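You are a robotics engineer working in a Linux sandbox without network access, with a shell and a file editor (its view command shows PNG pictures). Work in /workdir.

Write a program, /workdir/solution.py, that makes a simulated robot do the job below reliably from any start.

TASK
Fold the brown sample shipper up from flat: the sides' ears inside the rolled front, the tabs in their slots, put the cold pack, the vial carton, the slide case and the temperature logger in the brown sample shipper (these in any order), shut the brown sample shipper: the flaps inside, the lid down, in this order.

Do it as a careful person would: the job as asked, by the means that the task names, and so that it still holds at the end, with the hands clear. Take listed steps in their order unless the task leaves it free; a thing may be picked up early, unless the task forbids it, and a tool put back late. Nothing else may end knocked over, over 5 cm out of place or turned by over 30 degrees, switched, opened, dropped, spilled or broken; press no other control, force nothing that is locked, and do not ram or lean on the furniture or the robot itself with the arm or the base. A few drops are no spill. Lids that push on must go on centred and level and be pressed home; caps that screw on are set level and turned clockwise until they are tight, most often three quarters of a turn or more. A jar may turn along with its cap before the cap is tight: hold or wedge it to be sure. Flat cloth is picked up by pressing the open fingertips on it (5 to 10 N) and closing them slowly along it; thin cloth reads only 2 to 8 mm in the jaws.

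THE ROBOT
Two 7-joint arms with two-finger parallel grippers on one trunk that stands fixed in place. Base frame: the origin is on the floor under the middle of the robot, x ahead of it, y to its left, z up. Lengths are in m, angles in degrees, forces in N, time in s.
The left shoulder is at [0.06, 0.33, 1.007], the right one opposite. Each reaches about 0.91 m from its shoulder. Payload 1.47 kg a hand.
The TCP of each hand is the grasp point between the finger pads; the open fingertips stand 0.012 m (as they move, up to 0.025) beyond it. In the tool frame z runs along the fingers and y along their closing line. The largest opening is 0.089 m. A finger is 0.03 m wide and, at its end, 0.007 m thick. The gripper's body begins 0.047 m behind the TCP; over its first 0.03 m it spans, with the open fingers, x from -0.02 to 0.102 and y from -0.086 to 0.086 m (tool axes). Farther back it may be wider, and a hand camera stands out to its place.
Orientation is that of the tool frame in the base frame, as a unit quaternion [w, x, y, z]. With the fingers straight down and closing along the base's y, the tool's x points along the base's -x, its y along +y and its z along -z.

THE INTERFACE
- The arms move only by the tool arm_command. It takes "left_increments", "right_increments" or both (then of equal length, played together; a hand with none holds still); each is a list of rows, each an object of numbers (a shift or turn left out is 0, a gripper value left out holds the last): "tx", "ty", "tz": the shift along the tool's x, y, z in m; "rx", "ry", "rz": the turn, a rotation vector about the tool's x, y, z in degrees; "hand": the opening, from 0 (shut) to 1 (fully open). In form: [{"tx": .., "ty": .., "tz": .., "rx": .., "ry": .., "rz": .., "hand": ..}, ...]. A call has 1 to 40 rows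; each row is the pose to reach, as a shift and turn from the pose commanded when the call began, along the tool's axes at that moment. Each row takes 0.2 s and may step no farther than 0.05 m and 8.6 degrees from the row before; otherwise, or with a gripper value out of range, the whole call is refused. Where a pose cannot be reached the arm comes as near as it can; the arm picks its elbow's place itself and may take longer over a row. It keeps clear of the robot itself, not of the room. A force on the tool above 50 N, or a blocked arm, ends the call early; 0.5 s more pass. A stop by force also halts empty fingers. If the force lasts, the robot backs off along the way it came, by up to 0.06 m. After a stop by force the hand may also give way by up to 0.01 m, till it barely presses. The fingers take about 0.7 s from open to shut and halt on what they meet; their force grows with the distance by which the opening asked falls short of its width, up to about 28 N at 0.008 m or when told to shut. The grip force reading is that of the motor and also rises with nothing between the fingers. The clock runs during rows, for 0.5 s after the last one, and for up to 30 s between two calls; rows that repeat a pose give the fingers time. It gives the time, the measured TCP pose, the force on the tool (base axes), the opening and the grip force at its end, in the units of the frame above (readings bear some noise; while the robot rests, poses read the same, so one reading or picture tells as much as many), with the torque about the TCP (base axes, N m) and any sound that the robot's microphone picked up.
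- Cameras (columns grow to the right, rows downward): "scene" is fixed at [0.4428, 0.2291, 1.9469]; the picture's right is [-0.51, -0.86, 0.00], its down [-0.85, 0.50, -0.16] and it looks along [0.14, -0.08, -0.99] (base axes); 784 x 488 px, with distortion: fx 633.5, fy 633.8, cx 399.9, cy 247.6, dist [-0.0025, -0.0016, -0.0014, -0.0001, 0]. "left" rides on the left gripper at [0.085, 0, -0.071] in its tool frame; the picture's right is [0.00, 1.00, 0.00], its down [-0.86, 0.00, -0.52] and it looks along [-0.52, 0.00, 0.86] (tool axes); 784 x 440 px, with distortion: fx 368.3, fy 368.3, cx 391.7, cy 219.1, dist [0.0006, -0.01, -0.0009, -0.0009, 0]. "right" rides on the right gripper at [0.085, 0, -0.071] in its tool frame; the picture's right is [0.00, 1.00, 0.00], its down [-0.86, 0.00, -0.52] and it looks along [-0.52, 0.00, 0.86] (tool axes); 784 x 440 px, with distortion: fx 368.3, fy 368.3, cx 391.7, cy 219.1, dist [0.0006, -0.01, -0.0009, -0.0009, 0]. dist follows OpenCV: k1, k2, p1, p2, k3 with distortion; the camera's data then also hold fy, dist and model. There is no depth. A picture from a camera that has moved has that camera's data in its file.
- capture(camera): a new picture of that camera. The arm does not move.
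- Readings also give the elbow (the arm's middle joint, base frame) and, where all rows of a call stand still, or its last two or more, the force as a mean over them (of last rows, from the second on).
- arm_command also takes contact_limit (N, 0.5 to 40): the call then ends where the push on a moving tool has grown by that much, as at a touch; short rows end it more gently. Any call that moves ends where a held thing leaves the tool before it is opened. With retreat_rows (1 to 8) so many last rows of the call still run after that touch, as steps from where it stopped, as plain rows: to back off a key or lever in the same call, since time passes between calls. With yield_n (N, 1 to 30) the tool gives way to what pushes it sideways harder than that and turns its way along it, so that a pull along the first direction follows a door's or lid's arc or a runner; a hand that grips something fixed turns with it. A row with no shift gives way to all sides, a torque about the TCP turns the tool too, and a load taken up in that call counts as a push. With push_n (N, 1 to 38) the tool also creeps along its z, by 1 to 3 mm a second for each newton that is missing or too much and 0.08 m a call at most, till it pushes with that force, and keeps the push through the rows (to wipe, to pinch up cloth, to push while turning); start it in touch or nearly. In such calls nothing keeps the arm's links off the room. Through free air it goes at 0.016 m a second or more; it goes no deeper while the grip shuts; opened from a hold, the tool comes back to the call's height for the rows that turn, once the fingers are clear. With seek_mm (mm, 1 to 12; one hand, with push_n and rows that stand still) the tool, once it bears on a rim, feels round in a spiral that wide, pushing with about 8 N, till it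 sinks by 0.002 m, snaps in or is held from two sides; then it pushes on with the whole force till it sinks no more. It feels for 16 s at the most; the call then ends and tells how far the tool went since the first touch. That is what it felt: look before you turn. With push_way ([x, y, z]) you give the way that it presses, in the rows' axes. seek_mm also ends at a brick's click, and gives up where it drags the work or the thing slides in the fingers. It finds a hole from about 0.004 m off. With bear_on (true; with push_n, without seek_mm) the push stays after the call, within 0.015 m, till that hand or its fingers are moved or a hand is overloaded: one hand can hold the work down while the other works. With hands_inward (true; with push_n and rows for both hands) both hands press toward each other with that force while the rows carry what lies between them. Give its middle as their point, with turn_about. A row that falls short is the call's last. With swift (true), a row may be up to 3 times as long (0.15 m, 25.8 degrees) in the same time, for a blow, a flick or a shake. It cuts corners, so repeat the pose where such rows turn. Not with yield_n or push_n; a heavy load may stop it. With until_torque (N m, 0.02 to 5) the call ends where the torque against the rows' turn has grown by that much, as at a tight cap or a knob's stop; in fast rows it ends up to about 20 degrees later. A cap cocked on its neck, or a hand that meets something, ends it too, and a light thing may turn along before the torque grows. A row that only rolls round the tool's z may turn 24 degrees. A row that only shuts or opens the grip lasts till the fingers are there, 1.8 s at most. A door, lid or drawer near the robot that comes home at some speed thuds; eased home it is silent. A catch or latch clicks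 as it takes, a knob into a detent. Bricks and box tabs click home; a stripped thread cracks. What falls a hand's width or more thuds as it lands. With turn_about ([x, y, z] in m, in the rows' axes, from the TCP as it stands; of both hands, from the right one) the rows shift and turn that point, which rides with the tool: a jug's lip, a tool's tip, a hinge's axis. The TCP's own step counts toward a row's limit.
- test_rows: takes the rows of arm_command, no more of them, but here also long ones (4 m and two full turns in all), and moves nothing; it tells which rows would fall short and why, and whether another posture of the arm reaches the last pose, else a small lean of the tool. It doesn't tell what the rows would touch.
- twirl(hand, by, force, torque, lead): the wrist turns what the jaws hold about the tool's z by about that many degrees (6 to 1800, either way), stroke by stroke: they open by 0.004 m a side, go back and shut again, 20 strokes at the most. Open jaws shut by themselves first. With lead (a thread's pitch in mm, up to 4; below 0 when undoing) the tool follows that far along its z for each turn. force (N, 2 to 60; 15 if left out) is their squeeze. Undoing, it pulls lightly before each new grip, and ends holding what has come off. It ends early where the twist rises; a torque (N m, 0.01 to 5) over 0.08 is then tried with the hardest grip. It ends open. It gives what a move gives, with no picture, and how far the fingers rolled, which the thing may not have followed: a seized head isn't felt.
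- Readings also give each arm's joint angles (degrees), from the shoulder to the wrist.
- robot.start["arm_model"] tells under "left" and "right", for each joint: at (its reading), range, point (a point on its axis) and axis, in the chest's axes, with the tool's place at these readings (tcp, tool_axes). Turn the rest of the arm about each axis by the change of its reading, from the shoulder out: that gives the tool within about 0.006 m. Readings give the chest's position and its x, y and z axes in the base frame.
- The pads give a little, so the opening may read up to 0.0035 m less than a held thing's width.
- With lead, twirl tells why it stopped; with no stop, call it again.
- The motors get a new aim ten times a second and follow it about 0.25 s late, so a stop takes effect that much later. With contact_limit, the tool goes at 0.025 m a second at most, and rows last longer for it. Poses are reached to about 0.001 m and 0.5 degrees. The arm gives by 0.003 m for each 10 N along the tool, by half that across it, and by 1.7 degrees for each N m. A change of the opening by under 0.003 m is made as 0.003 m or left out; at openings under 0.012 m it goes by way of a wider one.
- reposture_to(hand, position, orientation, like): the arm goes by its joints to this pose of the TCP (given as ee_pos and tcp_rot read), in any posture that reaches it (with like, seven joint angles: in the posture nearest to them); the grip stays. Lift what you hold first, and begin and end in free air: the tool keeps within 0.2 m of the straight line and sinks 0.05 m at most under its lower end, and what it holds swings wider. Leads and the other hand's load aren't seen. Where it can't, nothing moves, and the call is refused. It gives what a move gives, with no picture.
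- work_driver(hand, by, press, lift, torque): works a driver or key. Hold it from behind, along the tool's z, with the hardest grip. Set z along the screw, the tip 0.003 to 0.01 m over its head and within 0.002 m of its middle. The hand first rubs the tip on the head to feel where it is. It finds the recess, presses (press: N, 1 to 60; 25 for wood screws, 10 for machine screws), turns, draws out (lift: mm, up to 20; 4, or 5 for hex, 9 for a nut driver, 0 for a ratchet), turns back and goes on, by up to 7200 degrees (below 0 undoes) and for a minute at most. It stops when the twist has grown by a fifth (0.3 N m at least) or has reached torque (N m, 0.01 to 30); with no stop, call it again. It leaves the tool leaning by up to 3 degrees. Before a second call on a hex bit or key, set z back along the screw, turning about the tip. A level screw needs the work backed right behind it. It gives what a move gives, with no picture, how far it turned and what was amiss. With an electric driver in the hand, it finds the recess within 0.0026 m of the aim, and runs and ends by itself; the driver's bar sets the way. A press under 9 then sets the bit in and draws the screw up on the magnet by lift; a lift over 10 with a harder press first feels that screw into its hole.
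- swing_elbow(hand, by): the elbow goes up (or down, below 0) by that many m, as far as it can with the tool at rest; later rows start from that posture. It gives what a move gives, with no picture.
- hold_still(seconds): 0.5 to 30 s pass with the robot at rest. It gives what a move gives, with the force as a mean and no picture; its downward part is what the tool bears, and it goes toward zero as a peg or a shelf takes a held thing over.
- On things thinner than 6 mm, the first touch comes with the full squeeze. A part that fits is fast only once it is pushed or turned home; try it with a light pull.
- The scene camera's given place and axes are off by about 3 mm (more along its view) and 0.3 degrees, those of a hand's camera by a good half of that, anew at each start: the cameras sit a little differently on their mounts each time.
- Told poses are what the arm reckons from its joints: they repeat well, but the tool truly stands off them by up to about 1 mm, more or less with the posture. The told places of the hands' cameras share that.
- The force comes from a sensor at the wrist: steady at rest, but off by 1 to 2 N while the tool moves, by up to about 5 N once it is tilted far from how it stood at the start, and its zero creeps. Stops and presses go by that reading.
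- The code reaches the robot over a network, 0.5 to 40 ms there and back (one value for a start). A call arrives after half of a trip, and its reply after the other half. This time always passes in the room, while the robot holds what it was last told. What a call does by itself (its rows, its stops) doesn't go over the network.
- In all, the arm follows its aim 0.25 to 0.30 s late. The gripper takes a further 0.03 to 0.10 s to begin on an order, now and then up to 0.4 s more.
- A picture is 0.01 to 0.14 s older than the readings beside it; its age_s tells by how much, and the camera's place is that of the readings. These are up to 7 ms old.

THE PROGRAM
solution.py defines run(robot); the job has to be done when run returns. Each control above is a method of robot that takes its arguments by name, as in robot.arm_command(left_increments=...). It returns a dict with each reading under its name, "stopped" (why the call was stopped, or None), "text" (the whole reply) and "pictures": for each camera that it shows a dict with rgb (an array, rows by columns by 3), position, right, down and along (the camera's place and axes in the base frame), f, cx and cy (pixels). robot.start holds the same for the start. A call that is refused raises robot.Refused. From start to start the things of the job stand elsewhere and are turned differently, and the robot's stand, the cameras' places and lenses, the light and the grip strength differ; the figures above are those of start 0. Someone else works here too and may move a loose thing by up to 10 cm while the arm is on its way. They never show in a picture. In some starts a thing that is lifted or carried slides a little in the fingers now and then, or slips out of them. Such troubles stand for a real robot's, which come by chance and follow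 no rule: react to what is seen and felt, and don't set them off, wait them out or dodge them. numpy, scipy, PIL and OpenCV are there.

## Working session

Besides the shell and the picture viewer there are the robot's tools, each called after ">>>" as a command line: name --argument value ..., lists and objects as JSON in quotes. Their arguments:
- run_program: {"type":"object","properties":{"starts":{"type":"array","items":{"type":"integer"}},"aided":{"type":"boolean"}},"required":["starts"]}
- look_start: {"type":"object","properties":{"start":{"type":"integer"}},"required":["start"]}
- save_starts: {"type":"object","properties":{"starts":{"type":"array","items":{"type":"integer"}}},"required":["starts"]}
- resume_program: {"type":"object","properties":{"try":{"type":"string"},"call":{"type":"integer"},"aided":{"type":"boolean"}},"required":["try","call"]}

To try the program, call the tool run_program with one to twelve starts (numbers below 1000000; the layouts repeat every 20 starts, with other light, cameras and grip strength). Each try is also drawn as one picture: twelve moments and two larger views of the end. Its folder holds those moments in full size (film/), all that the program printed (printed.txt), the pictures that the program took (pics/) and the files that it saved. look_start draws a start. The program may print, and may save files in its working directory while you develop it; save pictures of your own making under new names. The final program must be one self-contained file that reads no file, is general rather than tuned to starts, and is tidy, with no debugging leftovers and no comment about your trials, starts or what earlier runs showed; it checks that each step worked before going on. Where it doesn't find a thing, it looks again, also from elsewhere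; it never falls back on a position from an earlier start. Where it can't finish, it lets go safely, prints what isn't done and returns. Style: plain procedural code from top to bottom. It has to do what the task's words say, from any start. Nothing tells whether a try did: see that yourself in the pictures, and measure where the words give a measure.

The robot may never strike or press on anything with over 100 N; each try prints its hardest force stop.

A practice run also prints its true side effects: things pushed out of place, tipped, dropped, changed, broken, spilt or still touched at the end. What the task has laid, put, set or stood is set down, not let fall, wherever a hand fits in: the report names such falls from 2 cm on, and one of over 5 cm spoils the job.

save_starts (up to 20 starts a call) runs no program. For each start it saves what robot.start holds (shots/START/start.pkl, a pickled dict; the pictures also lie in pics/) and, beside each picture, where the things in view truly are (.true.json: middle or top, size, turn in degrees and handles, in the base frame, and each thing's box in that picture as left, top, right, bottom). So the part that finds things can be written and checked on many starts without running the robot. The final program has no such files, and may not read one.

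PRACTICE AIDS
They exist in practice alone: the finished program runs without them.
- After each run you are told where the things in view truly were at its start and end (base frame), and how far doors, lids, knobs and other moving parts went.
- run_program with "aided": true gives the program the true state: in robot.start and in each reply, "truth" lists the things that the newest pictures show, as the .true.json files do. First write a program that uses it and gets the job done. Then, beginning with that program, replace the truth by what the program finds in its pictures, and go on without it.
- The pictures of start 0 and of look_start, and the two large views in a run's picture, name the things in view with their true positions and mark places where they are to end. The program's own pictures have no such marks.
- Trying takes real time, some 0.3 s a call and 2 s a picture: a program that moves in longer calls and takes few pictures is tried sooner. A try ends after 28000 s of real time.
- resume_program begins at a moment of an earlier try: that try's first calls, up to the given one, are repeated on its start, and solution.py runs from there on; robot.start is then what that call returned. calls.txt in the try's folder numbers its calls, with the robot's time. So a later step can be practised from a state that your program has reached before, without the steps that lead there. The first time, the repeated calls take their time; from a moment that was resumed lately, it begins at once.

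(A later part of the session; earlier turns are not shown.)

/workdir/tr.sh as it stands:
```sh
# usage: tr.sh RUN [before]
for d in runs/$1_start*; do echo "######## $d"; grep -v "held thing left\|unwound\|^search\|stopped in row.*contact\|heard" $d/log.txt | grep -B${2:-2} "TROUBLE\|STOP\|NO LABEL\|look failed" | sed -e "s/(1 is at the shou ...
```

>>> run_program --starts '[22,27,28,29,30,31,32,34]' --aided true

```text
start 22: the program ran to its end; ended at 761 s after 499 calls; force stops 0; side effects: none; picture: runs/052_start22/film.png
truly, at the start (base frame, m): brown sample shipper middle [0.428, 0.086, 0.851], turned 9.0 degrees; cold pack middle [0.379, -0.2, 0.858], turned -6.0 degrees; brown sample shipper inside top [0.428, 0.088, 0.853], turned 9.0 degrees; vial carton middle [0.47, -0.187, 0.861], turned -91.0 degrees; slide case middle [0.527, -0.188, 0.858], turned -97.0 degrees; temperature logger middle [0.585, -0.1, 0.858], turned -78.0 degrees; brown sample shipper left side middle [0.33, 0.071, 0.851], turned to 0.0 degrees (shut 90.0, open 0.0); brown sample shipper left back ear middle [0.314, 0.184, 0.851], turned to 0.0 degrees (shut 90.0, open 0.0); brown sample shipper back wall middle [0.411, 0.199, 0.851], turned to -0.0 degrees (shut 90.0, open 0.0); brown sample shipper left front ear middle [0.348, -0.044, 0.851], turned to -0.0 degrees (shut 90.0, open 0.0); brown sample shipper right side middle [0.526, 0.101, 0.851], turned to 0.0 degrees (shut 90.0, open 0.0); brown sample shipper front wall middle [0.445, -0.027, 0.851], turned to -0.0 degrees (shut 90.0, open 0.0); brown sample shipper right back ear middle [0.509, 0.213, 0.851], turned to 0.0 degrees (shut 90.0, open 0.0); brown sample shipper inner wall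 middle [0.453, -0.078, 0.851], turned to 0.0 degrees (shut 90.0, open 0.0); brown sample shipper wall top middle [0.449, -0.053, 0.851], turned to 0.0 degrees (shut 90.0, open 0.0); brown sample shipper lid middle [0.395, 0.307, 0.851], turned to 0.0 degrees (shut 90.0, open 0.0)
truly, at the end (base frame, m): brown sample shipper middle [0.43, -0.1, 0.851], turned 2.0 degrees; brown sample shipper inside top [0.43, -0.098, 0.853], turned 2.0 degrees; brown sample shipper wall top middle [0.433, -0.189, 0.896], turned to 92.6 degrees (shut 90.0, open 0.0); brown sample shipper left front ear middle [0.385, -0.19, 0.874], turned to 89.6 degrees (shut 90.0, open 0.0); brown sample shipper front wall middle [0.433, -0.192, 0.874], turned to 89.4 degrees (shut 90.0, open 0.0); brown sample shipper inner wall middle [0.433, -0.185, 0.874], turned to 86.4 degrees (shut 90.0, open 0.0); brown sample shipper lid flap middle [0.432, -0.178, 0.872], turned to 100.7 degrees (shut 90.0, open 0.0); brown sample shipper left side middle [0.353, -0.103, 0.874], turned to 89.5 degrees (shut 90.0, open 0.0); thumb nut middle [0.401, -0.553, 0.876], turned -90.0 degrees; brown sample shipper left lid wing middle [0.357, -0.1, 0.876], turned to 87.6 degrees (shut 90.0, open 0.0); brown sample shipper lid middle [0.43, -0.096, 0.893], turned to 91.7 degrees (shut 90.0, open 0.0); thumb nut middle [0.485, -0.553, 0.876], turned -90.0 degrees; purple vial middle [0.401, -0.595, 0.876], turned -90.0 degrees; thermometer middle [0.569, -0.553, 0.904], turned -90.0 degrees; red vial middle [0.443, -0.595, 0.876], turned -90.0 degrees; brown sample shipper right lid wing middle [0.502, -0.095, 0.876], turned to 87.5 degrees (shut 90.0, open 0.0)
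truly, parts that move: brown sample shipper left side turns from 90 (shut) to 0 (open) degrees: 0 at the start, 0 to 137.1 on the way, 89.5 at the end; brown sample shipper left back ear turns from 90 (shut) to 0 (open) degrees: 0 at the start, -5.5 to 164.1 on the way, 92.5 at the end; brown sample shipper back wall turns from 90 (shut) to 0 (open) degrees: -0 at the start, -1.9 to 90.6 on the way, 90.6 at the end; brown sample shipper left front ear turns from 90 (shut) to 0 (open) degrees: -0 at the start, -5.6 to 161.4 on the way, 89.6 at the end; brown sample shipper right side turns from 90 (shut) to 0 (open) degrees: 0 at the start, 0 to 137.7 on the way, 89.4 at the end; brown sample shipper front wall turns from 90 (shut) to 0 (open) degrees: -0 at the start, -0.1 to 90.8 on the way, 89.4 at the end; brown sample shipper right back ear turns from 90 (shut) to 0 (open) degrees: 0 at the start, -6.7 to 160.2 on the way, 89.6 at the end; brown sample shipper inner wall turns from 90 (shut) to 0 (open) degrees: 0 at the start, 0 to 140.3 on the way, 86.4 at the end
The shipper is folded, loaded and shut.

start 27: the program ran to its end; ended at 799 s after 517 calls; force stops 0; side effects: none; picture: runs/052_start27/film.png
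truly, at the start (base frame, m): brown sample shipper middle [0.453, 0.109, 0.851], turned 25.0 degrees; cold pack middle [0.374, -0.125, 0.858], turned -165.0 degrees; brown sample shipper inside top [0.452, 0.111, 0.853], turned 25.0 degrees; vial carton middle [0.457, -0.158, 0.861], turned -82.0 degrees; slide case middle [0.521, -0.19, 0.858], turned -106.0 degrees; temperature logger middle [0.634, -0.134, 0.858], turned 51.0 degrees; brown sample shipper left front ear middle [0.411, -0.038, 0.851], turned to -0.0 degrees (shut 90.0, open 0.0); brown sample shipper left side middle [0.362, 0.068, 0.851], turned to 0.0 degrees (shut 90.0, open 0.0); brown sample shipper left back ear middle [0.315, 0.171, 0.851], turned to 0.0 degrees (shut 90.0, open 0.0); brown sample shipper back wall middle [0.405, 0.213, 0.851], turned to -0.0 degrees (shut 90.0, open 0.0); brown sample shipper inner wall middle [0.522, -0.042, 0.851], turned to 0.0 degrees (shut 90.0, open 0.0); brown sample shipper wall top middle [0.511, -0.018, 0.851], turned to 0.0 degrees (shut 90.0, open 0.0); brown sample shipper front wall middle [0.5, 0.005, 0.851], turned to -0.0 degrees (shut 90.0, open 0.0); brown sample shipper right side middle [0.543, 0.15, 0.851], turned to 0.0 degrees (shut 90.0, open 0.0); brown sample shipper right back ear middle [0.495, 0.253, 0.851], turned to 0.0 degrees (shut 90.0, open 0.0); brown sample shipper left lid wing middle [0.277, 0.277, 0.851], turned to 0.0 degrees (shut 90.0, open 0.0)
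truly, at the end (base frame, m): brown sample shipper middle [0.455, -0.101, 0.851], turned 1.0 degrees; brown sample shipper inside top [0.455, -0.099, 0.853], turned 1.0 degrees; brown sample shipper wall top middle [0.456, -0.19, 0.896], turned to 93.0 degrees (shut 90.0, open 0.0); brown sample shipper left front ear middle [0.408, -0.19, 0.874], turned to 89.6 degrees (shut 90.0, open 0.0); thumb nut middle [0.401, -0.503, 0.876], turned -90.0 degrees; brown sample shipper front wall middle [0.457, -0.193, 0.874], turned to 89.4 degrees (shut 90.0, open 0.0); brown sample shipper inner wall middle [0.456, -0.186, 0.874], turned to 86.1 degrees (shut 90.0, open 0.0); brown sample shipper lid flap middle [0.456, -0.179, 0.873], turned to 100.3 degrees (shut 90.0, open 0.0); purple vial middle [0.401, -0.545, 0.876], turned -90.0 degrees; thumb nut middle [0.485, -0.503, 0.876], turned -90.0 degrees; brown sample shipper left side middle [0.379, -0.102, 0.874], turned to 89.5 degrees (shut 90.0, open 0.0); brown sample shipper left lid wing middle [0.383, -0.1, 0.876], turned to 87.6 degrees (shut 90.0, open 0.0); red vial middle [0.443, -0.545, 0.876], turned -90.0 degrees; brown sample shipper lid middle [0.455, -0.097, 0.893], turned to 91.5 degrees (shut 90.0, open 0.0); thermometer middle [0.569, -0.503, 0.904], turned -90.0 degrees; pipette plunger middle [0.69, -0.4, 1.096], slid to -0.0 (shut 0.0, open 0.014)
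truly, parts that move: brown sample shipper left front ear turns from 90 (shut) to 0 (open) degrees: -0 at the start, -2.8 to 158.9 on the way, 89.6 at the end; brown sample shipper left side turns from 90 (shut) to 0 (open) degrees: 0 at the start, 0 to 135.8 on the way, 89.5 at the end; brown sample shipper left back ear turns from 90 (shut) to 0 (open) degrees: 0 at the start, -2.8 to 160.8 on the way, 90.5 at the end; brown sample shipper back wall turns from 90 (shut) to 0 (open) degrees: -0 at the start, -1.9 to 90.6 on the way, 90.6 at the end; brown sample shipper inner wall turns from 90 (shut) to 0 (open) degrees: 0 at the start, 0 to 136.9 on the way, 86.1 at the end; brown sample shipper wall top turns from 90 (shut) to 0 (open) degrees: 0 at the start, 0 to 95 on the way, 93 at the end; brown sample shipper front wall turns from 90 (shut) to 0 (open) degrees: -0 at the start, -0.1 to 90.8 on the way, 89.4 at the end; brown sample shipper right side turns from 90 (shut) to 0 (open) degrees: 0 at the start, 0 to 136.5 on the way, 89.5 at the end
Trouble: the temperature logger is not in the fingers.
The shipper is folded, loaded and shut.

start 28: the program ran to its end; ended at 787 s after 521 calls; force stops 0; side effects: none; picture: runs/052_start28/film.png
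truly, at the start (base frame, m): brown sample shipper middle [0.405, 0.064, 0.851], turned -29.0 degrees; cold pack middle [0.331, -0.214, 0.858], turned -138.0 degrees; brown sample shipper inside top [0.406, 0.066, 0.853], turned -29.0 degrees; vial carton middle [0.414, -0.198, 0.861], turned -83.0 degrees; slide case middle [0.469, -0.238, 0.858], turned 87.0 degrees; temperature logger middle [0.551, -0.178, 0.858], turned 162.0 degrees; brown sample shipper left front ear middle [0.262, 0.009, 0.851], turned to -0.0 degrees (shut 90.0, open 0.0); brown sample shipper front wall middle [0.351, -0.036, 0.851], turned to -0.0 degrees (shut 90.0, open 0.0); brown sample shipper left side middle [0.318, 0.112, 0.851], turned to 0.0 degrees (shut 90.0, open 0.0); brown sample shipper wall top middle [0.338, -0.059, 0.851], turned to 0.0 degrees (shut 90.0, open 0.0); brown sample shipper inner wall middle [0.326, -0.081, 0.851], turned to 0.0 degrees (shut 90.0, open 0.0); brown sample shipper right front ear middle [0.436, -0.086, 0.851], turned to -0.0 degrees (shut 90.0, open 0.0); brown sample shipper right side middle [0.492, 0.016, 0.851], turned to 0.0 degrees (shut 90.0, open 0.0); brown sample shipper left back ear middle [0.373, 0.211, 0.851], turned to 0.0 degrees (shut 90.0, open 0.0); brown sample shipper back wall middle [0.46, 0.164, 0.851], turned to -0.0 degrees (shut 90.0, open 0.0); brown sample shipper right back ear middle [0.547, 0.116, 0.851], turned to 0.0 degrees (shut 90.0, open 0.0)
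truly, at the end (base frame, m): brown sample shipper middle [0.401, -0.101, 0.851], turned -1.0 degrees; brown sample shipper inside top [0.401, -0.099, 0.853], turned -1.0 degrees; brown sample shipper wall top middle [0.4, -0.19, 0.896], turned to 91.6 degrees (shut 90.0, open 0.0); brown sample shipper left front ear middle [0.352, -0.189, 0.874], turned to 89.6 degrees (shut 90.0, open 0.0); brown sample shipper front wall middle [0.4, -0.193, 0.874], turned to 89.4 degrees (shut 90.0, open 0.0); brown sample shipper inner wall middle [0.4, -0.186, 0.874], turned to 87.4 degrees (shut 90.0, open 0.0); brown sample shipper lid flap middle [0.4, -0.179, 0.873], turned to 100.8 degrees (shut 90.0, open 0.0); brown sample shipper lid middle [0.401, -0.096, 0.894], turned to 91.4 degrees (shut 90.0, open 0.0); brown sample shipper left lid wing middle [0.328, -0.098, 0.876], turned to 87.5 degrees (shut 90.0, open 0.0); brown sample shipper left side middle [0.324, -0.1, 0.874], turned to 89.3 degrees (shut 90.0, open 0.0); pipette plunger middle [0.64, -0.5, 1.096], slid to -0.0 (shut 0.0, open 0.014); fresh pipette tip middle [0.622, 0.43, 0.912], turned -90.0 degrees; hand pipette middle [0.64, -0.5, 0.985], turned -90.0 degrees; brown sample shipper right lid wing middle [0.474, -0.1, 0.876], turned to 87.5 degrees (shut 90.0, open 0.0); thumb nut middle [0.351, -0.603, 0.876], turned -90.0 degrees; brown sample shipper right side middle [0.478, -0.102, 0.874], turned to 89.3 degrees (shut 90.0, open 0.0)
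truly, parts that move: brown sample shipper left front ear turns from 90 (shut) to 0 (open) degrees: -0 at the start, -11.2 to 164.9 on the way, 89.6 at the end; brown sample shipper front wall turns from 90 (shut) to 0 (open) degrees: -0 at the start, -0.2 to 90.7 on the way, 89.4 at the end; brown sample shipper left side turns from 90 (shut) to 0 (open) degrees: 0 at the start, 0 to 139.8 on the way, 89.3 at the end; brown sample shipper wall top turns from 90 (shut) to 0 (open) degrees: 0 at the start, 0 to 93.9 on the way, 91.6 at the end; brown sample shipper inner wall turns from 90 (shut) to 0 (open) degrees: 0 at the start, 0 to 138.8 on the way, 87.4 at the end; brown sample shipper right front ear turns from 90 (shut) to 0 (open) degrees: -0 at the start, -2.6 to 159.6 on the way, 89.6 at the end; brown sample shipper right side turns from 90 (shut) to 0 (open) degrees: 0 at the start, 0 to 135.7 on the way, 89.3 at the end; brown sample shipper left back ear turns from 90 (shut) to 0 (open) degrees: 0 at the start, -11.1 to 163.2 on the way, 91 at the end
Trouble: stopped in row 4 (left hand): the arm was blocked; the commanded pose is now the measured one.
The left hand did not get clear: stopped in row 2 (left hand): the arm was blocked; the commanded pose is now the measured one.
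Trouble: stopped in row 1 (left hand): the arm was blocked; the commanded pose is now the measured one.
The left hand did not get clear: stopped in row 2 (left hand): the arm was blocked; the commanded pose is now the measured one.
The shipper is folded, loaded and shut.

start 29: the program ran to its end; ended at 791 s after 531 calls; force stops 1, the hardest at 50 N; side effects: none; picture: runs/052_start29/film.png
truly, at the start (base frame, m): brown sample shipper middle [0.517, 0.077, 0.851], turned -4.0 degrees; cold pack middle [0.42, -0.233, 0.858], turned -79.0 degrees; brown sample shipper inside top [0.517, 0.079, 0.853], turned -4.0 degrees; vial carton middle [0.508, -0.18, 0.861], turned -87.0 degrees; slide case middle [0.57, -0.206, 0.858], turned -102.0 degrees; temperature logger middle [0.661, -0.187, 0.858], turned -73.0 degrees; brown sample shipper left side middle [0.418, 0.084, 0.851], turned to 0.0 degrees (shut 90.0, open 0.0); brown sample shipper left back ear middle [0.426, 0.197, 0.851], turned to 0.0 degrees (shut 90.0, open 0.0); brown sample shipper left front ear middle [0.41, -0.033, 0.851], turned to -0.0 degrees (shut 90.0, open 0.0); brown sample shipper back wall middle [0.524, 0.191, 0.851], turned to -0.0 degrees (shut 90.0, open 0.0); brown sample shipper front wall middle [0.509, -0.037, 0.851], turned to -0.0 degrees (shut 90.0, open 0.0); brown sample shipper left lid wing middle [0.443, 0.309, 0.851], turned to 0.0 degrees (shut 90.0, open 0.0); brown sample shipper wall top middle [0.507, -0.063, 0.851], turned to 0.0 degrees (shut 90.0, open 0.0); brown sample shipper inner wall middle [0.505, -0.088, 0.851], turned to 0.0 degrees (shut 90.0, open 0.0); brown sample shipper right side middle [0.616, 0.07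, 0.851], turned to 0.0 degrees (shut 90.0, open 0.0); brown sample shipper lid middle [0.532, 0.3, 0.851], turned to 0.0 degrees (shut 90.0, open 0.0)
truly, at the end (base frame, m): brown sample shipper middle [0.512, -0.105, 0.851], turned -2.0 degrees; brown sample shipper inside top [0.512, -0.103, 0.853], turned -2.0 degrees; brown sample shipper left front ear middle [0.462, -0.192, 0.874], turned to 89.6 degrees (shut 90.0, open 0.0); brown sample shipper wall top middle [0.51, -0.193, 0.896], turned to 92.0 degrees (shut 90.0, open 0.0); brown sample shipper front wall middle [0.51, -0.197, 0.874], turned to 89.4 degrees (shut 90.0, open 0.0); brown sample shipper inner wall middle [0.51, -0.189, 0.874], turned to 87.1 degrees (shut 90.0, open 0.0); brown sample shipper lid flap middle [0.51, -0.183, 0.875], turned to 98.7 degrees (shut 90.0, open 0.0); brown sample shipper left side middle [0.436, -0.103, 0.874], turned to 89.3 degrees (shut 90.0, open 0.0); thumb nut middle [0.451, -0.553, 0.876], turned -90.0 degrees; brown sample shipper left lid wing middle [0.44, -0.101, 0.877], turned to 87.5 degrees (shut 90.0, open 0.0); brown sample shipper lid middle [0.512, -0.1, 0.895], turned to 90.7 degrees (shut 90.0, open 0.0); purple vial middle [0.451, -0.595, 0.876], turned -90.0 degrees; thumb nut middle [0.535, -0.553, 0.876], turned -90.0 degrees; red vial middle [0.493, -0.595, 0.876], turned -90.0 degrees; thermometer middle [0.619, -0.553, 0.904], turned -90.0 degrees; yellow vial middle [0.535, -0.595, 0.876], turned -90.0 degrees
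truly, parts that move: brown sample shipper left side turns from 90 (shut) to 0 (open) degrees: 0 at the start, 0 to 137.4 on the way, 89.3 at the end; brown sample shipper left back ear turns from 90 (shut) to 0 (open) degrees: 0 at the start, -6 to 162.8 on the way, 92.6 at the end; brown sample shipper left front ear turns from 90 (shut) to 0 (open) degrees: -0 at the start, -6.1 to 161.2 on the way, 89.6 at the end; brown sample shipper back wall turns from 90 (shut) to 0 (open) degrees: -0 at the start, -0.5 to 0.3 on the way, 0 at the end; brown sample shipper front wall turns from 90 (shut) to 0 (open) degrees: -0 at the start, -0.2 to 90.8 on the way, 89.4 at the end; brown sample shipper left lid wing turns from 90 (shut) to 0 (open) degrees: 0 at the start, 0 to 105.4 on the way, 87.5 at the end; brown sample shipper wall top turns from 90 (shut) to 0 (open) degrees: 0 at the start, 0 to 93.9 on the way, 92 at the end; brown sample shipper inner wall turns from 90 (shut) to 0 (open) degrees: 0 at the start, 0 to 140.9 on the way, 87.1 at the end
Trouble: stopped in row 2 (right hand): the force on the tool passed its limit at 50 N (the readings are from after the stop); the commanded pose is now the measured one.
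The shipper is folded, loaded and shut.

start 30: the program ran to its end; ended at 801 s after 518 calls; force stops 0; side effects: none; picture: runs/052_start30/film.png
truly, at the start (base frame, m): brown sample shipper middle [0.552, 0.216, 0.851], turned 2.0 degrees; cold pack middle [0.538, -0.117, 0.858], turned -98.0 degrees; brown sample shipper inside top [0.552, 0.217, 0.853], turned 2.0 degrees; vial carton middle [0.509, -0.025, 0.861], turned -105.0 degrees; slide case middle [0.629, -0.059, 0.858], turned -72.0 degrees; temperature logger middle [0.701, -0.03, 0.858], turned -115.0 degrees; brown sample shipper left side middle [0.453, 0.212, 0.851], turned to 0.0 degrees (shut 90.0, open 0.0); brown sample shipper left back ear middle [0.449, 0.325, 0.851], turned to 0.0 degrees (shut 90.0, open 0.0); brown sample shipper left front ear middle [0.458, 0.095, 0.851], turned to -0.0 degrees (shut 90.0, open 0.0); brown sample shipper back wall middle [0.547, 0.33, 0.851], turned to -0.0 degrees (shut 90.0, open 0.0); brown sample shipper left lid wing middle [0.453, 0.438, 0.851], turned to 0.0 degrees (shut 90.0, open 0.0); brown sample shipper front wall middle [0.557, 0.102, 0.851], turned to -0.0 degrees (shut 90.0, open 0.0); brown sample shipper wall top middle [0.558, 0.076, 0.851], turned to 0.0 degrees (shut 90.0, open 0.0); brown sample shipper lid middle [0.543, 0.439, 0.851], turned to 0.0 degrees (shut 90.0, open 0.0); brown sample shipper inner wall middle [0.559, 0.05, 0.851], turned to 0.0 degrees (shut 90.0, open 0.0); brown sample shipper right side middle [0.651, 0.22, 0.851], turned to 0.0 degrees (shut 90.0, open 0.0)
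truly, at the end (base frame, m): brown sample shipper middle [0.532, -0.168, 0.851], turned -3.0 degrees; brown sample shipper inside top [0.532, -0.166, 0.853], turned -3.0 degrees; brown sample shipper left front ear middle [0.48, -0.254, 0.874], turned to 89.6 degrees (shut 90.0, open 0.0); thumb nut middle [0.501, -0.403, 0.876], turned -90.0 degrees; brown sample shipper wall top middle [0.528, -0.256, 0.896], turned to 92.2 degrees (shut 90.0, open 0.0); purple vial middle [0.501, -0.445, 0.876], turned -90.0 degrees; brown sample shipper left side middle [0.456, -0.164, 0.874], turned to 89.4 degrees (shut 90.0, open 0.0); brown sample shipper left lid wing middle [0.46, -0.162, 0.877], turned to 87.5 degrees (shut 90.0, open 0.0); brown sample shipper front wall middle [0.528, -0.259, 0.874], turned to 89.4 degrees (shut 90.0, open 0.0); brown sample shipper inner wall middle [0.528, -0.252, 0.874], turned to 86.9 degrees (shut 90.0, open 0.0); brown sample shipper lid flap middle [0.528, -0.246, 0.875], turned to 99.7 degrees (shut 90.0, open 0.0); red vial middle [0.543, -0.445, 0.876], turned -90.0 degrees; brown sample shipper lid middle [0.533, -0.163, 0.894], turned to 90.8 degrees (shut 90.0, open 0.0); thumb nut middle [0.585, -0.403, 0.876], turned -90.0 degrees; blue vial middle [0.543, -0.487, 0.876], turned -90.0 degrees; yellow vial middle [0.585, -0.445, 0.876], turned -90.0 degrees
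truly, parts that move: brown sample shipper left side turns from 90 (shut) to 0 (open) degrees: 0 at the start, 0 to 137.3 on the way, 89.4 at the end; brown sample shipper left back ear turns from 90 (shut) to 0 (open) degrees: 0 at the start, -6 to 163 on the way, 91.9 at the end; brown sample shipper left front ear turns from 90 (shut) to 0 (open) degrees: -0 at the start, -6 to 162.6 on the way, 89.6 at the end; brown sample shipper back wall turns from 90 (shut) to 0 (open) degrees: -0 at the start, -1.9 to 6.3 on the way, 6.3 at the end; brown sample shipper left lid wing turns from 90 (shut) to 0 (open) degrees: 0 at the start, 0 to 103.2 on the way, 87.5 at the end; brown sample shipper front wall turns from 90 (shut) to 0 (open) degrees: -0 at the start, -0.1 to 90.8 on the way, 89.4 at the end; brown sample shipper wall top turns from 90 (shut) to 0 (open) degrees: 0 at the start, -0.3 to 94.4 on the way, 92.2 at the end; brown sample shipper lid turns from 90 (shut) to 0 (open) degrees: 0 at the start, -1 to 90.8 on the way, 90.8 at the end
The shipper is folded, loaded and shut.

start 31: the program ran to its end; ended at 755 s after 496 calls; force stops 0; side effects: none; picture: runs/052_start31/film.png
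truly, at the start (base frame, m): brown sample shipper middle [0.364, 0.125, 0.851], turned -4.0 degrees; cold pack middle [0.337, -0.121, 0.858], turned -80.0 degrees; brown sample shipper inside top [0.364, 0.127, 0.853], turned -4.0 degrees; vial carton middle [0.415, -0.096, 0.861], turned -148.0 degrees; slide case middle [0.482, -0.094, 0.858], turned -81.0 degrees; temperature logger middle [0.562, -0.109, 0.858], turned -105.0 degrees; pipette plunger middle [0.64, -0.35, 1.096], slid to -0.0 (shut 0.0, open 0.014); hand pipette middle [0.64, -0.35, 0.985], turned -90.0 degrees; thermometer middle [0.519, -0.453, 0.904], turned -90.0 degrees; brown sample shipper front wall middle [0.357, 0.011, 0.851], turned to -0.0 degrees (shut 90.0, open 0.0); brown sample shipper right side middle [0.463, 0.119, 0.851], turned to 0.0 degrees (shut 90.0, open 0.0); thumb nut middle [0.435, -0.453, 0.876], turned -90.0 degrees; brown sample shipper inner wall middle [0.354, -0.04, 0.851], turned to 0.0 degrees (shut 90.0, open 0.0); thumb nut middle [0.351, -0.453, 0.876], turned -90.0 degrees; brown sample shipper wall top middle [0.355, -0.015, 0.851], turned to 0.0 degrees (shut 90.0, open 0.0); brown sample shipper right front ear middle [0.455, 0.003, 0.851], turned to -0.0 degrees (shut 90.0, open 0.0)
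truly, at the end (base frame, m): brown sample shipper middle [0.358, -0.102, 0.851], turned -2.0 degrees; brown sample shipper inside top [0.358, -0.101, 0.853], turned -2.0 degrees; brown sample shipper wall top middle [0.355, -0.191, 0.896], turned to 91.2 degrees (shut 90.0, open 0.0); thumb nut middle [0.351, -0.453, 0.876], turned -90.0 degrees; brown sample shipper front wall middle [0.355, -0.194, 0.874], turned to 89.4 degrees (shut 90.0, open 0.0); brown sample shipper inner wall middle [0.355, -0.187, 0.874], turned to 87.9 degrees (shut 90.0, open 0.0); brown sample shipper lid flap middle [0.355, -0.18, 0.873], turned to 100.8 degrees (shut 90.0, open 0.0); thumb nut middle [0.435, -0.453, 0.876], turned -90.0 degrees; thermometer middle [0.519, -0.453, 0.904], turned -90.0 degrees; purple vial middle [0.351, -0.495, 0.876], turned -90.0 degrees; red vial middle [0.393, -0.495, 0.876], turned -90.0 degrees; pipette plunger middle [0.64, -0.35, 1.096], slid to -0.0 (shut 0.0, open 0.014); yellow vial middle [0.435, -0.495, 0.876], turned -90.0 degrees; hand pipette middle [0.64, -0.35, 0.985], turned -90.0 degrees; brown sample shipper lid middle [0.359, -0.098, 0.894], turned to 91.2 degrees (shut 90.0, open 0.0); vial holder middle [0.435, -0.495, 0.888], turned -90.0 degrees
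truly, parts that move: pipette plunger slides from 0 (shut) to 14 (open) mm: -0 at the start, -0 to -0 on the way, -0 at the end; brown sample shipper front wall turns from 90 (shut) to 0 (open) degrees: -0 at the start, -0.2 to 90.8 on the way, 89.4 at the end; brown sample shipper right side turns from 90 (shut) to 0 (open) degrees: 0 at the start, 0 to 137.1 on the way, 89.3 at the end; brown sample shipper inner wall turns from 90 (shut) to 0 (open) degrees: 0 at the start, 0 to 139.1 on the way, 87.9 at the end; brown sample shipper wall top turns from 90 (shut) to 0 (open) degrees: 0 at the start, 0 to 93.1 on the way, 91.2 at the end; brown sample shipper right front ear turns from 90 (shut) to 0 (open) degrees: -0 at the start, -5.6 to 160.3 on the way, 89.6 at the end; brown sample shipper left lid wing turns from 90 (shut) to 0 (open) degrees: 0 at the start, -0.1 to 102.8 on the way, 87.5 at the end; brown sample shipper lid turns from 90 (shut) to 0 (open) degrees: 0 at the start, -1 to 91.2 on the way, 91.2 at the end
The shipper is folded, loaded and shut.

start 32: the program ran to its end; ended at 761 s after 509 calls; force stops 0; side effects: none; picture: runs/052_start32/film.png
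truly, at the start (base frame, m): brown sample shipper middle [0.403, 0.091, 0.851], turned 12.0 degrees; cold pack middle [0.304, -0.131, 0.858], turned -91.0 degrees; brown sample shipper inside top [0.403, 0.092, 0.853], turned 12.0 degrees; vial carton middle [0.385, -0.157, 0.861], turned -99.0 degrees; slide case middle [0.476, -0.173, 0.858], turned -71.0 degrees; temperature logger middle [0.575, -0.211, 0.858], turned -84.0 degrees; brown sample shipper left side middle [0.306, 0.069, 0.851], turned to 0.0 degrees (shut 90.0, open 0.0); brown sample shipper back wall middle [0.379, 0.202, 0.851], turned to -0.0 degrees (shut 90.0, open 0.0); pipette plunger middle [0.64, -0.45, 1.096], slid to -0.0 (shut 0.0, open 0.014); brown sample shipper left back ear middle [0.282, 0.18, 0.851], turned to 0.0 degrees (shut 90.0, open 0.0); brown sample shipper right side middle [0.5, 0.112, 0.851], turned to 0.0 degrees (shut 90.0, open 0.0); brown sample shipper inner wall middle [0.439, -0.071, 0.851], turned to 0.0 degrees (shut 90.0, open 0.0); brown sample shipper front wall middle [0.428, -0.021, 0.851], turned to -0.0 degrees (shut 90.0, open 0.0); hand pipette middle [0.64, -0.45, 0.985], turned -90.0 degrees; brown sample shipper right back ear middle [0.476, 0.223, 0.851], turned to 0.0 degrees (shut 90.0, open 0.0); brown sample shipper left front ear middle [0.332, -0.045, 0.851], turned to -0.0 degrees (shut 90.0, open 0.0)
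truly, at the end (base frame, m): brown sample shipper middle [0.394, -0.103, 0.851], turned -4.0 degrees; brown sample shipper inside top [0.394, -0.101, 0.853], turned -4.0 degrees; brown sample shipper wall top middle [0.388, -0.191, 0.896], turned to 92.6 degrees (shut 90.0, open 0.0); brown sample shipper left front ear middle [0.34, -0.188, 0.874], turned to 89.6 degrees (shut 90.0, open 0.0); brown sample shipper front wall middle [0.388, -0.195, 0.874], turned to 89.4 degrees (shut 90.0, open 0.0); brown sample shipper inner wall middle [0.388, -0.187, 0.874], turned to 86.5 degrees (shut 90.0, open 0.0); pipette plunger middle [0.64, -0.45, 1.096], slid to -0.0 (shut 0.0, open 0.014); thumb nut middle [0.351, -0.553, 0.876], turned -90.0 degrees; brown sample shipper lid middle [0.394, -0.098, 0.893], turned to 91.7 degrees (shut 90.0, open 0.0); brown sample shipper left side middle [0.317, -0.098, 0.874], turned to 89.4 degrees (shut 90.0, open 0.0); brown sample shipper left lid wing middle [0.321, -0.096, 0.875], turned to 87.6 degrees (shut 90.0, open 0.0); hand pipette middle [0.64, -0.45, 0.985], turned -90.0 degrees; thumb nut middle [0.435, -0.553, 0.876], turned -90.0 degrees; brown sample shipper right lid wing middle [0.467, -0.105, 0.875], turned to 87.5 degrees (shut 90.0, open 0.0); brown sample shipper right side middle [0.47, -0.108, 0.874], turned to 89.4 degrees (shut 90.0, open 0.0); purple vial middle [0.351, -0.595, 0.876], turned -90.0 degrees
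truly, parts that move: brown sample shipper left side turns from 90 (shut) to 0 (open) degrees: 0 at the start, 0 to 138.6 on the way, 89.4 at the end; brown sample shipper back wall turns from 90 (shut) to 0 (open) degrees: -0 at the start, -2 to 90.6 on the way, 90.6 at the end; pipette plunger slides from 0 (shut) to 14 (open) mm: -0 at the start, -0 to -0 on the way, -0 at the end; brown sample shipper left back ear turns from 90 (shut) to 0 (open) degrees: 0 at the start, -8.7 to 162.2 on the way, 91.6 at the end; brown sample shipper right side turns from 90 (shut) to 0 (open) degrees: 0 at the start, 0 to 136.4 on the way, 89.4 at the end; brown sample shipper inner wall turns from 90 (shut) to 0 (open) degrees: 0 at the start, 0 to 139.2 on the way, 86.5 at the end; brown sample shipper front wall turns from 90 (shut) to 0 (open) degrees: -0 at the start, -0.1 to 90.8 on the way, 89.4 at the end; brown sample shipper right back ear turns from 90 (shut) to 0 (open) degrees: 0 at the start, -4.1 to 161.4 on the way, 91.5 at the end
The shipper is folded, loaded and shut.

start 34: the program ran to its end; ended at 792 s after 524 calls; force stops 0; side effects: none; picture: runs/052_start34/film.png
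truly, at the start (base frame, m): brown sample shipper middle [0.479, 0.132, 0.851], turned -20.0 degrees; cold pack middle [0.372, -0.181, 0.858], turned -85.0 degrees; brown sample shipper inside top [0.48, 0.133, 0.853], turned -20.0 degrees; vial carton middle [0.455, -0.128, 0.861], turned 87.0 degrees; slide case middle [0.517, -0.183, 0.858], turned -76.0 degrees; temperature logger middle [0.601, -0.174, 0.858], turned -118.0 degrees; brown sample shipper left side middle [0.386, 0.166, 0.851], turned to 0.0 degrees (shut 90.0, open 0.0); brown sample shipper left front ear middle [0.346, 0.057, 0.851], turned to -0.0 degrees (shut 90.0, open 0.0); brown sample shipper front wall middle [0.439, 0.025, 0.851], turned to -0.0 degrees (shut 90.0, open 0.0); brown sample shipper wall top middle [0.43, 0.0, 0.851], turned to 0.0 degrees (shut 90.0, open 0.0); brown sample shipper left back ear middle [0.426, 0.273, 0.851], turned to 0.0 degrees (shut 90.0, open 0.0); brown sample shipper inner wall middle [0.421, -0.024, 0.851], turned to 0.0 degrees (shut 90.0, open 0.0); brown sample shipper back wall middle [0.519, 0.239, 0.851], turned to -0.0 degrees (shut 90.0, open 0.0); brown sample shipper right side middle [0.572, 0.097, 0.851], turned to 0.0 degrees (shut 90.0, open 0.0); brown sample shipper right front ear middle [0.531, -0.012, 0.851], turned to -0.0 degrees (shut 90.0, open 0.0); brown sample shipper right back ear middle [0.611, 0.204, 0.851], turned to 0.0 degrees (shut 90.0, open 0.0)
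truly, at the end (base frame, m): brown sample shipper middle [0.475, -0.104, 0.851], turned -1.0 degrees; brown sample shipper inside top [0.475, -0.102, 0.853], turned -1.0 degrees; brown sample shipper left front ear middle [0.425, -0.191, 0.874], turned to 89.6 degrees (shut 90.0, open 0.0); brown sample shipper wall top middle [0.473, -0.193, 0.896], turned to 91.6 degrees (shut 90.0, open 0.0); thumb nut middle [0.401, -0.503, 0.876], turned -90.0 degrees; brown sample shipper front wall middle [0.473, -0.196, 0.874], turned to 89.4 degrees (shut 90.0, open 0.0); brown sample shipper inner wall middle [0.473, -0.189, 0.874], turned to 87.5 degrees (shut 90.0, open 0.0); purple vial middle [0.401, -0.545, 0.876], turned -90.0 degrees; thumb nut middle [0.485, -0.503, 0.876], turned -90.0 degrees; brown sample shipper left side middle [0.398, -0.102, 0.874], turned to 89.4 degrees (shut 90.0, open 0.0); brown sample shipper left lid wing middle [0.402, -0.1, 0.875], turned to 87.6 degrees (shut 90.0, open 0.0); red vial middle [0.443, -0.545, 0.876], turned -90.0 degrees; thermometer middle [0.569, -0.503, 0.904], turned -90.0 degrees; brown sample shipper lid middle [0.475, -0.1, 0.893], turned to 91.8 degrees (shut 90.0, open 0.0); yellow vial middle [0.485, -0.545, 0.876], turned -90.0 degrees; vial holder middle [0.485, -0.545, 0.888], turned -90.0 degrees
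truly, parts that move: brown sample shipper left side turns from 90 (shut) to 0 (open) degrees: 0 at the start, 0 to 140.8 on the way, 89.4 at the end; brown sample shipper left front ear turns from 90 (shut) to 0 (open) degrees: -0 at the start, -13.3 to 164.7 on the way, 89.6 at the end; brown sample shipper front wall turns from 90 (shut) to 0 (open) degrees: -0 at the start, -0.2 to 90.8 on the way, 89.4 at the end; brown sample shipper wall top turns from 90 (shut) to 0 (open) degrees: 0 at the start, 0 to 93.8 on the way, 91.6 at the end; brown sample shipper left back ear turns from 90 (shut) to 0 (open) degrees: 0 at the start, -13.3 to 163.1 on the way, 91.4 at the end; brown sample shipper inner wall turns from 90 (shut) to 0 (open) degrees: 0 at the start, 0 to 140.6 on the way, 87.5 at the end; brown sample shipper back wall turns from 90 (shut) to 0 (open) degrees: -0 at the start, -1.9 to 0.3 on the way, -1.9 at the end; brown sample shipper right side turns from 90 (shut) to 0 (open) degrees: 0 at the start, 0 to 134.7 on the way, 89.3 at the end
Trouble: the fingers met something on the way to the slide case.
The shipper is folded, loaded and shut.
```

```bash
cd /workdir; sh tr.sh 052 4 40
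```

```text
######## runs/052_start22
######## runs/052_start27
===== 5 put in item 1 375.0 call 242
temperature logger right 0 [-30. -35.   3.] 32 59
   item temperature logger [  61. -298.] err (array([ 0.4,  1.3, -0.6]), 0.858, 0) 0.81 label call 245
394.5 grip 22.8 L(-0 -0 0) R(-1 -0 -0) 
TROUBLE the temperature logger is not in the fingers [(left [0.2998, 0.4696, 1.1303]), ([27.2, -48.8, -30.8, 121.1, -23.6, 102.0, -129.4]), (right [0.6338, -0.1313, 0.8808]), ([34.2, 32.3, -19.3, 88.9, 11.8, 60.8, -38.6])]
######## runs/052_start28
===== 11 crease the far wing 558.4 call 359
568.6 hold L(-0 0 -0) R(-1 2 29) 
   look [402.6 -98.6  -1.6] err [-1.4  1.4 -0.6] n 191 [258, 94, 80] stray [0, 0, 0] call 369
   EXTRA 573.4 {'the left forearm leant on something, up to 31 N': '', 'stopped in row 4 (left hand)': 'the arm was blocked; the commanded pose is now the measured one'}
   STOP stopped in row 4 (left hand): the arm was blocked; the commanded pose is now the measured 
TROUBLE stopped in row 4 (left hand): the arm was blocked; the commanded pose is now the measured one [(left [0.5302, 0.2226, 0.9769]), ([108.6, -49.6, -80.6, 113.3, -38.2, 72.9, -142.1]), (right [0.3931, 0.141, 0.8812]), ([43.3, 14.3, 9.3, 124.0, 74
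--
   EXTRA 574.9 {'the left forearm leant on something, up to 10 N': ''}
   EXTRA 576.0 {'the left forearm leant on something, up to 8 N': ''}
   EXTRA 579.0 {'the left forearm leant on something, up to 8 N': ''}
   EXTRA 579.9 {'the left forearm leant on something, up to 22 N': '', 'stopped in row 2 (left hand)': 'the arm was blocked; the commanded pose is now the measured one'}
   STOP stopped in row 2 (left hand): the arm was blocked; the commanded pose is now the measured 
   EXTRA 580.8 {'the left forearm leant on something, up to 13 N': '', 'stopped in row 1 (left hand)': 'the arm was blocked; the commanded pose is now the measured one'}
   STOP stopped in row 1 (left hand): the arm was blocked; the commanded pose is now the measured 
TROUBLE stopped in row 1 (left hand): the arm was blocked; the commanded pose is now the measured one [(left [0.5299, 0.2235, 0.9824]), ([108.4, -49.1, -80.0, 112.8, -37.7, 73.6, -142.2]), (right [0.3302, -0.3295, 1.13]), ([30.4, -41.3, -17.8, 122.8,
580.8 end L(0 0 -0) R(0 0 0) LS=90? RS=90? LFe=90? RFe=90? LBe=91? RBe=90? FW=89? WT=92? IW=87? BW=0? LID=0 LW=46? RW=0 FL=0
   EXTRA 581.7 {'the left forearm leant on something, up to 15 N': '', 'stopped in row 2 (left hand)': 'the arm was blocked; the commanded pose is now the measured one'}
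   STOP stopped in row 2 (left hand): the arm was blocked; the commanded pose is now the measured 
######## runs/052_start29
105.2 push 37.5 -0.7 45.0 -0.2 -0.2 L(-16 1 8) R(8 5 21) 
106.3 push 35.9 1.2 45.0 -0.2 -0.2 L(-16 -1 5) R(9 3 21) 
107.2 lift 1.3 L(-16 -2 -1) R(9 3 21) LS=2
108.2 lift 7.4 L(-14 -3 -2) R(9 3 21) LS=10
   STOP stopped in row 2 (right hand): the force on the tool passed its limit at 50 N (the reading
TROUBLE stopped in row 2 (right hand): the force on the tool passed its limit at 50 N (the readings are from after the stop); the commanded pose is now the measured one [(left [0.3838, 0.0509, 0.8868]), ([60.1, -1.2, -19.5, 132.0, 0.0, 50.2, -142.6])
######## runs/052_start30
######## runs/052_start31
######## runs/052_start32
######## runs/052_start34
===== 7 put in item 3 434.6 call 273
slide case right 0 [ 32. -23.   3.] 30 23
   item slide case [ 155.3 -280.4] err (array([-1.7,  0.3, -0.6]), 0.858, 0) 0.8 label call 276
446.0 met [ 156.  -280.5   16. ] L(-0 0 -0) R(-0 -0 1) 
TROUBLE the fingers met something on the way to the slide case [(left [0.2995, 0.47, 1.13]), ([24.8, -47.5, -30.2, 121.0, -22.1, 101.4, -131.5]), (right [0.5167, -0.1825, 0.8918]), ([31.2, 6.8, -13.8, 122.2, 2.5, 50.5, -87.5])]
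```

```bash
cd /workdir && grep -n "" runs/052_start29/log.txt | sed -n '20,40p' | cut -c1-260; echo; grep -n "" runs/052_start34/log.txt | grep -A14 "===== 7" | cut -c1-220; echo; grep -A34 "===== 11" runs/052_start28/log.txt | cut -c1-330; cat jt.py; python3 jt.py 052_start28 left 556 575 0
```

```text
20: 64.0 max [-25.7  26.9] L(4 -2 6) R(-4 2 28) RS=135 RFe=-2 RBe=-2
21: 70.1 rest L(1 -0 -1) R(-4 2 27) RS=78 RFe=-4?
22:   unwound left [40.0, -43.7, -22.9, 122.5, -15.5, 98.5, -144.5] None
23:   look [516.1  78.6  -3. ] err [ 0.1  0.6 -0. ] n 194 [273, 206, 81] stray [0, 0, 0] call 62
24:===== 2 raise the near side and bend the back ears in 86.2 call 62
25: 94.1 hold L(0 -0 0) R(-4 -0 26) RFe=-1
26:   look [516.6  78.8  -3. ] err [-0.4  0.8  0. ] n 126 [229, 206, 26] stray [0, 0, 0] call 70
27:104.0 push 42.5 -2.0 45.1 -0.2 -0.2 L(-6 0 6) R(2 2 23) 
28:105.2 push 37.5 -0.7 45.0 -0.2 -0.2 L(-16 1 8) R(8 5 21) 
29:106.3 push 35.9 1.2 45.0 -0.2 -0.2 L(-16 -1 5) R(9 3 21) 
30:107.2 lift 1.3 L(-16 -2 -1) R(9 3 21) LS=2
31:108.2 lift 7.4 L(-14 -3 -2) R(9 3 21) LS=10
32:   STOP stopped in row 2 (right hand): the force on the tool passed its limit at 50 N (the reading
33:TROUBLE stopped in row 2 (right hand): the force on the tool passed its limit at 50 N (the readings are from after the stop); the commanded pose is now the measured one [('left_ee_pos', [0.3838, 0.0509, 0.8868]), ('left_joint angles', [60.1, -1.2, -19.5, 13
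34:109.4 end L(0 -0 0) R(-0 1 1) LS=0 RS=78 LFe=0 RFe=-1 LBe=0 RBe=-1? FW=0 WT=0 IW=0 BW=0 LID=0? LW=0? RW=0? FL=0? | (3 -1) -0.0 
35:   look [519.5  78.7  -3.1] err [-0.5  0.7 -0.1] n 145 [188, 137, 53] stray [0, 0, 0] call 91
36:127.8 hold L(0 -0 -0) R(-2 -1 27) 
37:   look [520.1  78.9  -3.1] err [ 0.1  0.9 -0.1] n 112 [156, 137, 0] stray [0, 0, 0] call 100
38:137.8 push 42.5 -2.0 44.7 -0.4 -0.1 L(-6 -0 6) R(2 1 25) 
39:138.9 push 37.5 -0.7 44.6 -0.3 -0.1 L(-16 0 8) R(9 5 22) 
40:140.0 push 35.9 1.6 44.5 -0.4 -0.1 L(-16 0 5) R(10 3 22) 

134:===== 7 put in item 3 434.6 call 273
135:search vial carton [ 450.5 -129.    84. ] 0.99
136:search slide case [ 513.5 -183.   102. ] 0.9
137:slide case right 0 [ 32. -23.   3.] 30 23
138:   item slide case [ 155.3 -280.4] err (array([-1.7,  0.3, -0.6]), 0.858, 0) 0.8 label call 276
139:446.0 met [ 156.  -280.5   16. ] L(-0 0 -0) R(-0 -0 1) 
140:TROUBLE the fingers met something on the way to the slide case [('left_ee_pos', [0.2995, 0.47, 1.13]), ('left_joint angles', [24.8, -47.5, -30.2, 121.0, -22.1, 101.4, -131.5]), ('right_ee_pos', [0.5167, -0.1825, 0.89
141:448.1 end L(-0 0 -0) R(-0 0 2) LS=90? RS=90 LFe=90? RFe=90? LBe=92? RBe=90? FW=89 WT=92 IW=87 BW=0? LID=0? LW=0? RW=0? FL=0?
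142:   look [475.9 135.8 -22.3] err [-0.1  0.8 -0.3] n 261 [297, 380, 45] stray [284, 0, 0] call 288
143:search vial carton [ 450.5 -129.    90. ] 0.99
144:search slide case [ 515. -126.  102.] 0.91
145:slide case right 0 [ 32. -23.   3.] 30 9
146:   item slide case [ 136.4 -226.6] err (array([-1.9,  0.4,  0.1]), 0.858, 0) 0.84 label call 291
147:467.7 grip 30.099999999999998 L(-0 1 0) R(-0 -0 0) 
148:471.2 over 30.099999999999998 L(-0 1 0) R(0 -0 -0) 

===== 11 crease the far wing 558.4 call 359
568.6 hold L(-0 0 -0) R(-1 2 29) 
   look [402.6 -98.6  -1.6] err [-1.4  1.4 -0.6] n 191 [258, 94, 80] stray [0, 0, 0] call 369
   EXTRA 573.4 {'the left forearm leant on something, up to 31 N': '', 'stopped in row 4 (left hand)': 'the arm was blocked; the commanded pose is now the measured one'}
   STOP stopped in row 4 (left hand): the arm was blocked; the commanded pose is now the measured 
TROUBLE stopped in row 4 (left hand): the arm was blocked; the commanded pose is now the measured one [('left_ee_pos', [0.5302, 0.2226, 0.9769]), ('left_joint angles', [108.6, -49.6, -80.6, 113.3, -38.2, 72.9, -142.1]), ('right_ee_pos', [0.3931, 0.141, 0.8812]), ('right_joint angles', [43.3, 14.3, 9.3, 124.0, 74.2, 21.5, -104.1]
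573.4 end L(0 1 -0) R(-2 0 3) LS=90? RS=90? LFe=90? RFe=90? LBe=91 RBe=90 FW=89? WT=92? IW=87? BW=0 LID=0 LW=46 RW=0 FL=0
   EXTRA 574.9 {'the left forearm leant on something, up to 10 N': ''}
   EXTRA 576.0 {'the left forearm leant on something, up to 8 N': ''}
   EXTRA 579.0 {'the left forearm leant on something, up to 8 N': ''}
   EXTRA 579.9 {'the left forearm leant on something, up to 22 N': '', 'stopped in row 2 (left hand)': 'the arm was blocked; the commanded pose is now the measured one'}
   STOP stopped in row 2 (left hand): the arm was blocked; the commanded pose is now the measured 
   EXTRA 580.8 {'the left forearm leant on something, up to 13 N': '', 'stopped in row 1 (left hand)': 'the arm was blocked; the commanded pose is now the measured one'}
   STOP stopped in row 1 (left hand): the arm was blocked; the commanded pose is now the measured 
TROUBLE stopped in row 1 (left hand): the arm was blocked; the commanded pose is now the measured one [('left_ee_pos', [0.5299, 0.2235, 0.9824]), ('left_joint angles', [108.4, -49.1, -80.0, 112.8, -37.7, 73.6, -142.2]), ('right_ee_pos', [0.3302, -0.3295, 1.13]), ('right_joint angles', [30.4, -41.3, -17.8, 122.8, -11.7, 96.9, -14
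580.8 end L(0 0 -0) R(0 0 0) LS=90? RS=90? LFe=90? RFe=90? LBe=91? RBe=90? FW=89? WT=92? IW=87? BW=0? LID=0 LW=46? RW=0 FL=0
   EXTRA 581.7 {'the left forearm leant on something, up to 15 N': '', 'stopped in row 2 (left hand)': 'the arm was blocked; the commanded pose is now the measured one'}
   STOP stopped in row 2 (left hand): the arm was blocked; the commanded pose is now the measured 
   unwound left [40.1, -43.4, -22.9, 122.4, -15.8, 98.6, -144.5] None
   look [404.  -98.8  -1.3] err [ 1.   1.2 -0.3] n 211 [269, 84, 151] stray [0, 0, 0] call 383
594.5 hold L(-0 0 -1) R(-3 -0 27) 
   look [402.8 -98.3  -1.7] err [-1.2  1.7 -0.7] n 138 [210, 58, 49] stray [0, 0, 0] call 391
604.9 push 35 -5.5 38.2 -0.6 -0.6 L(4 1 8) R(-6 -2 28) 
606.0 push 30.0 -5.8 37.3 -0.7 -0.6 L(12 -1 5) R(-10 -3 30) 
607.0 push 26.8 -6.3 37.0 -0.7 -0.6 L(19 -3 4) R(-16 -6 32) 
607.8 lift 0.7 L(19 -2 0) R(-16 -5 32) RW=2
608.8 lift 5.2 L(16 -0 -1) R(-16 -5 32) RW=9
609.7 lift 9.7 L(18 -2 -1) R(-16 -5 32) RW=17
610.7 lift 15.4 L(16 -0 0) R(-16 -5 32) RW=26
615.4 free L(0 0 1) R(-8 -1 29) RW=9
618.2 45 [0.1771, 0.504, 1.2179] L(10 -2 1) R(-8 -1 29) RW=45
620.8 max [-2.1 31.3] L(5 -0 1) R(-8 -1 29) RW=98
622.1 rest L(1 0 0) R(-8 -1 29) RW=48
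   unwound left [40.1, -43.6, -22.8, 122.5, -15.8, 98.5, -144.4] None
   look [405.6 -96.9  -0.9] err [0.6 2.1 0.1] n 200 [269, 86, 150] stray [0, 0, 36] call 424
import json, sys, numpy as np
np.set_printoptions(precision=0, suppress=True, linewidth=200)
run, hand, t0, t1 = sys.argv[1], sys.argv[2], float(sys.argv[3]), float(sys.argv[4])
thr = float(sys.argv[5]) if len(sys.argv) > 5 else 15
last = None
for l in open('runs/%s/log.jsonl' % run):
    r = json.loads(l)
    if t0 <= r['t'] <= t1:
        j = np.array(r[hand + '_joint angles'])
        if last is None or np.abs(j - last).max() > thr:
            print('%6.1f' % r['t'], np.array(r[hand + '_ee_pos']) * 1000, j, 'elb', np.array(r[hand + '_elbow']) * 1000, 'F', np.array(r[hand + '_ft_force']), 'aim', np.array(r['aim_' + hand][0]))
            last = j
 556.1 [ 357.  231. 1004.] [  44.  -35.  -21.  140.  -12.   74. -150.] elb [ -18.  432. 1275.] F [-0.  0. -1.] aim [ 358.  231. 1005.]
 556.9 [ 357.  231. 1004.] [  44.  -35.  -21.  140.  -12.   74. -150.] elb [ -18.  432. 1276.] F [-0.  0. -1.] aim [ 358.  231. 1005.]
 558.4 [ 330.  330. 1130.] [  36.  -43.  -21.  123.  -14.   98. -147.] elb [ -61.  441. 1256.] F [-0.  1. -1.] aim [ 330.  330. 1130.]
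 562.6 [ 330.  330. 1129.] [  36.  -43.  -21.  123.  -14.   98. -147.] elb [ -60.  440. 1256.] F [ 0.  0. -1.] aim [ 330.  330. 1130.]
 565.0 [ 330.  330. 1130.] [  36.  -43.  -21.  123.  -14.   98. -147.] elb [ -60.  440. 1256.] F [-0.  0. -1.] aim [ 330.  330. 1129.]
 567.9 [ 330.  330. 1130.] [  36.  -43.  -21.  123.  -14.   98. -147.] elb [ -60.  440. 1256.] F [-0.  0. -1.] aim [ 330.  330. 1129.]
 570.8 [ 523.  270. 1005.] [  46.   -2.  -38.  112.   -2.   69. -173.] elb [ 105.  330. 1301.] F [ 0.  0. -0.] aim [ 523.  268. 1005.]
 573.4 [530. 223. 977.] [ 109.  -50.  -81.  113.  -38.   73. -142.] elb [ 178.  520. 1204.] F [ 0.  0. -0.] aim [541. 178. 944.]
 574.9 [531. 223. 976.] [ 109.  -49.  -81.  113.  -38.   73. -142.] elb [ 178.  519. 1204.] F [-0.  0. -0.] aim [530. 223. 977.]
```

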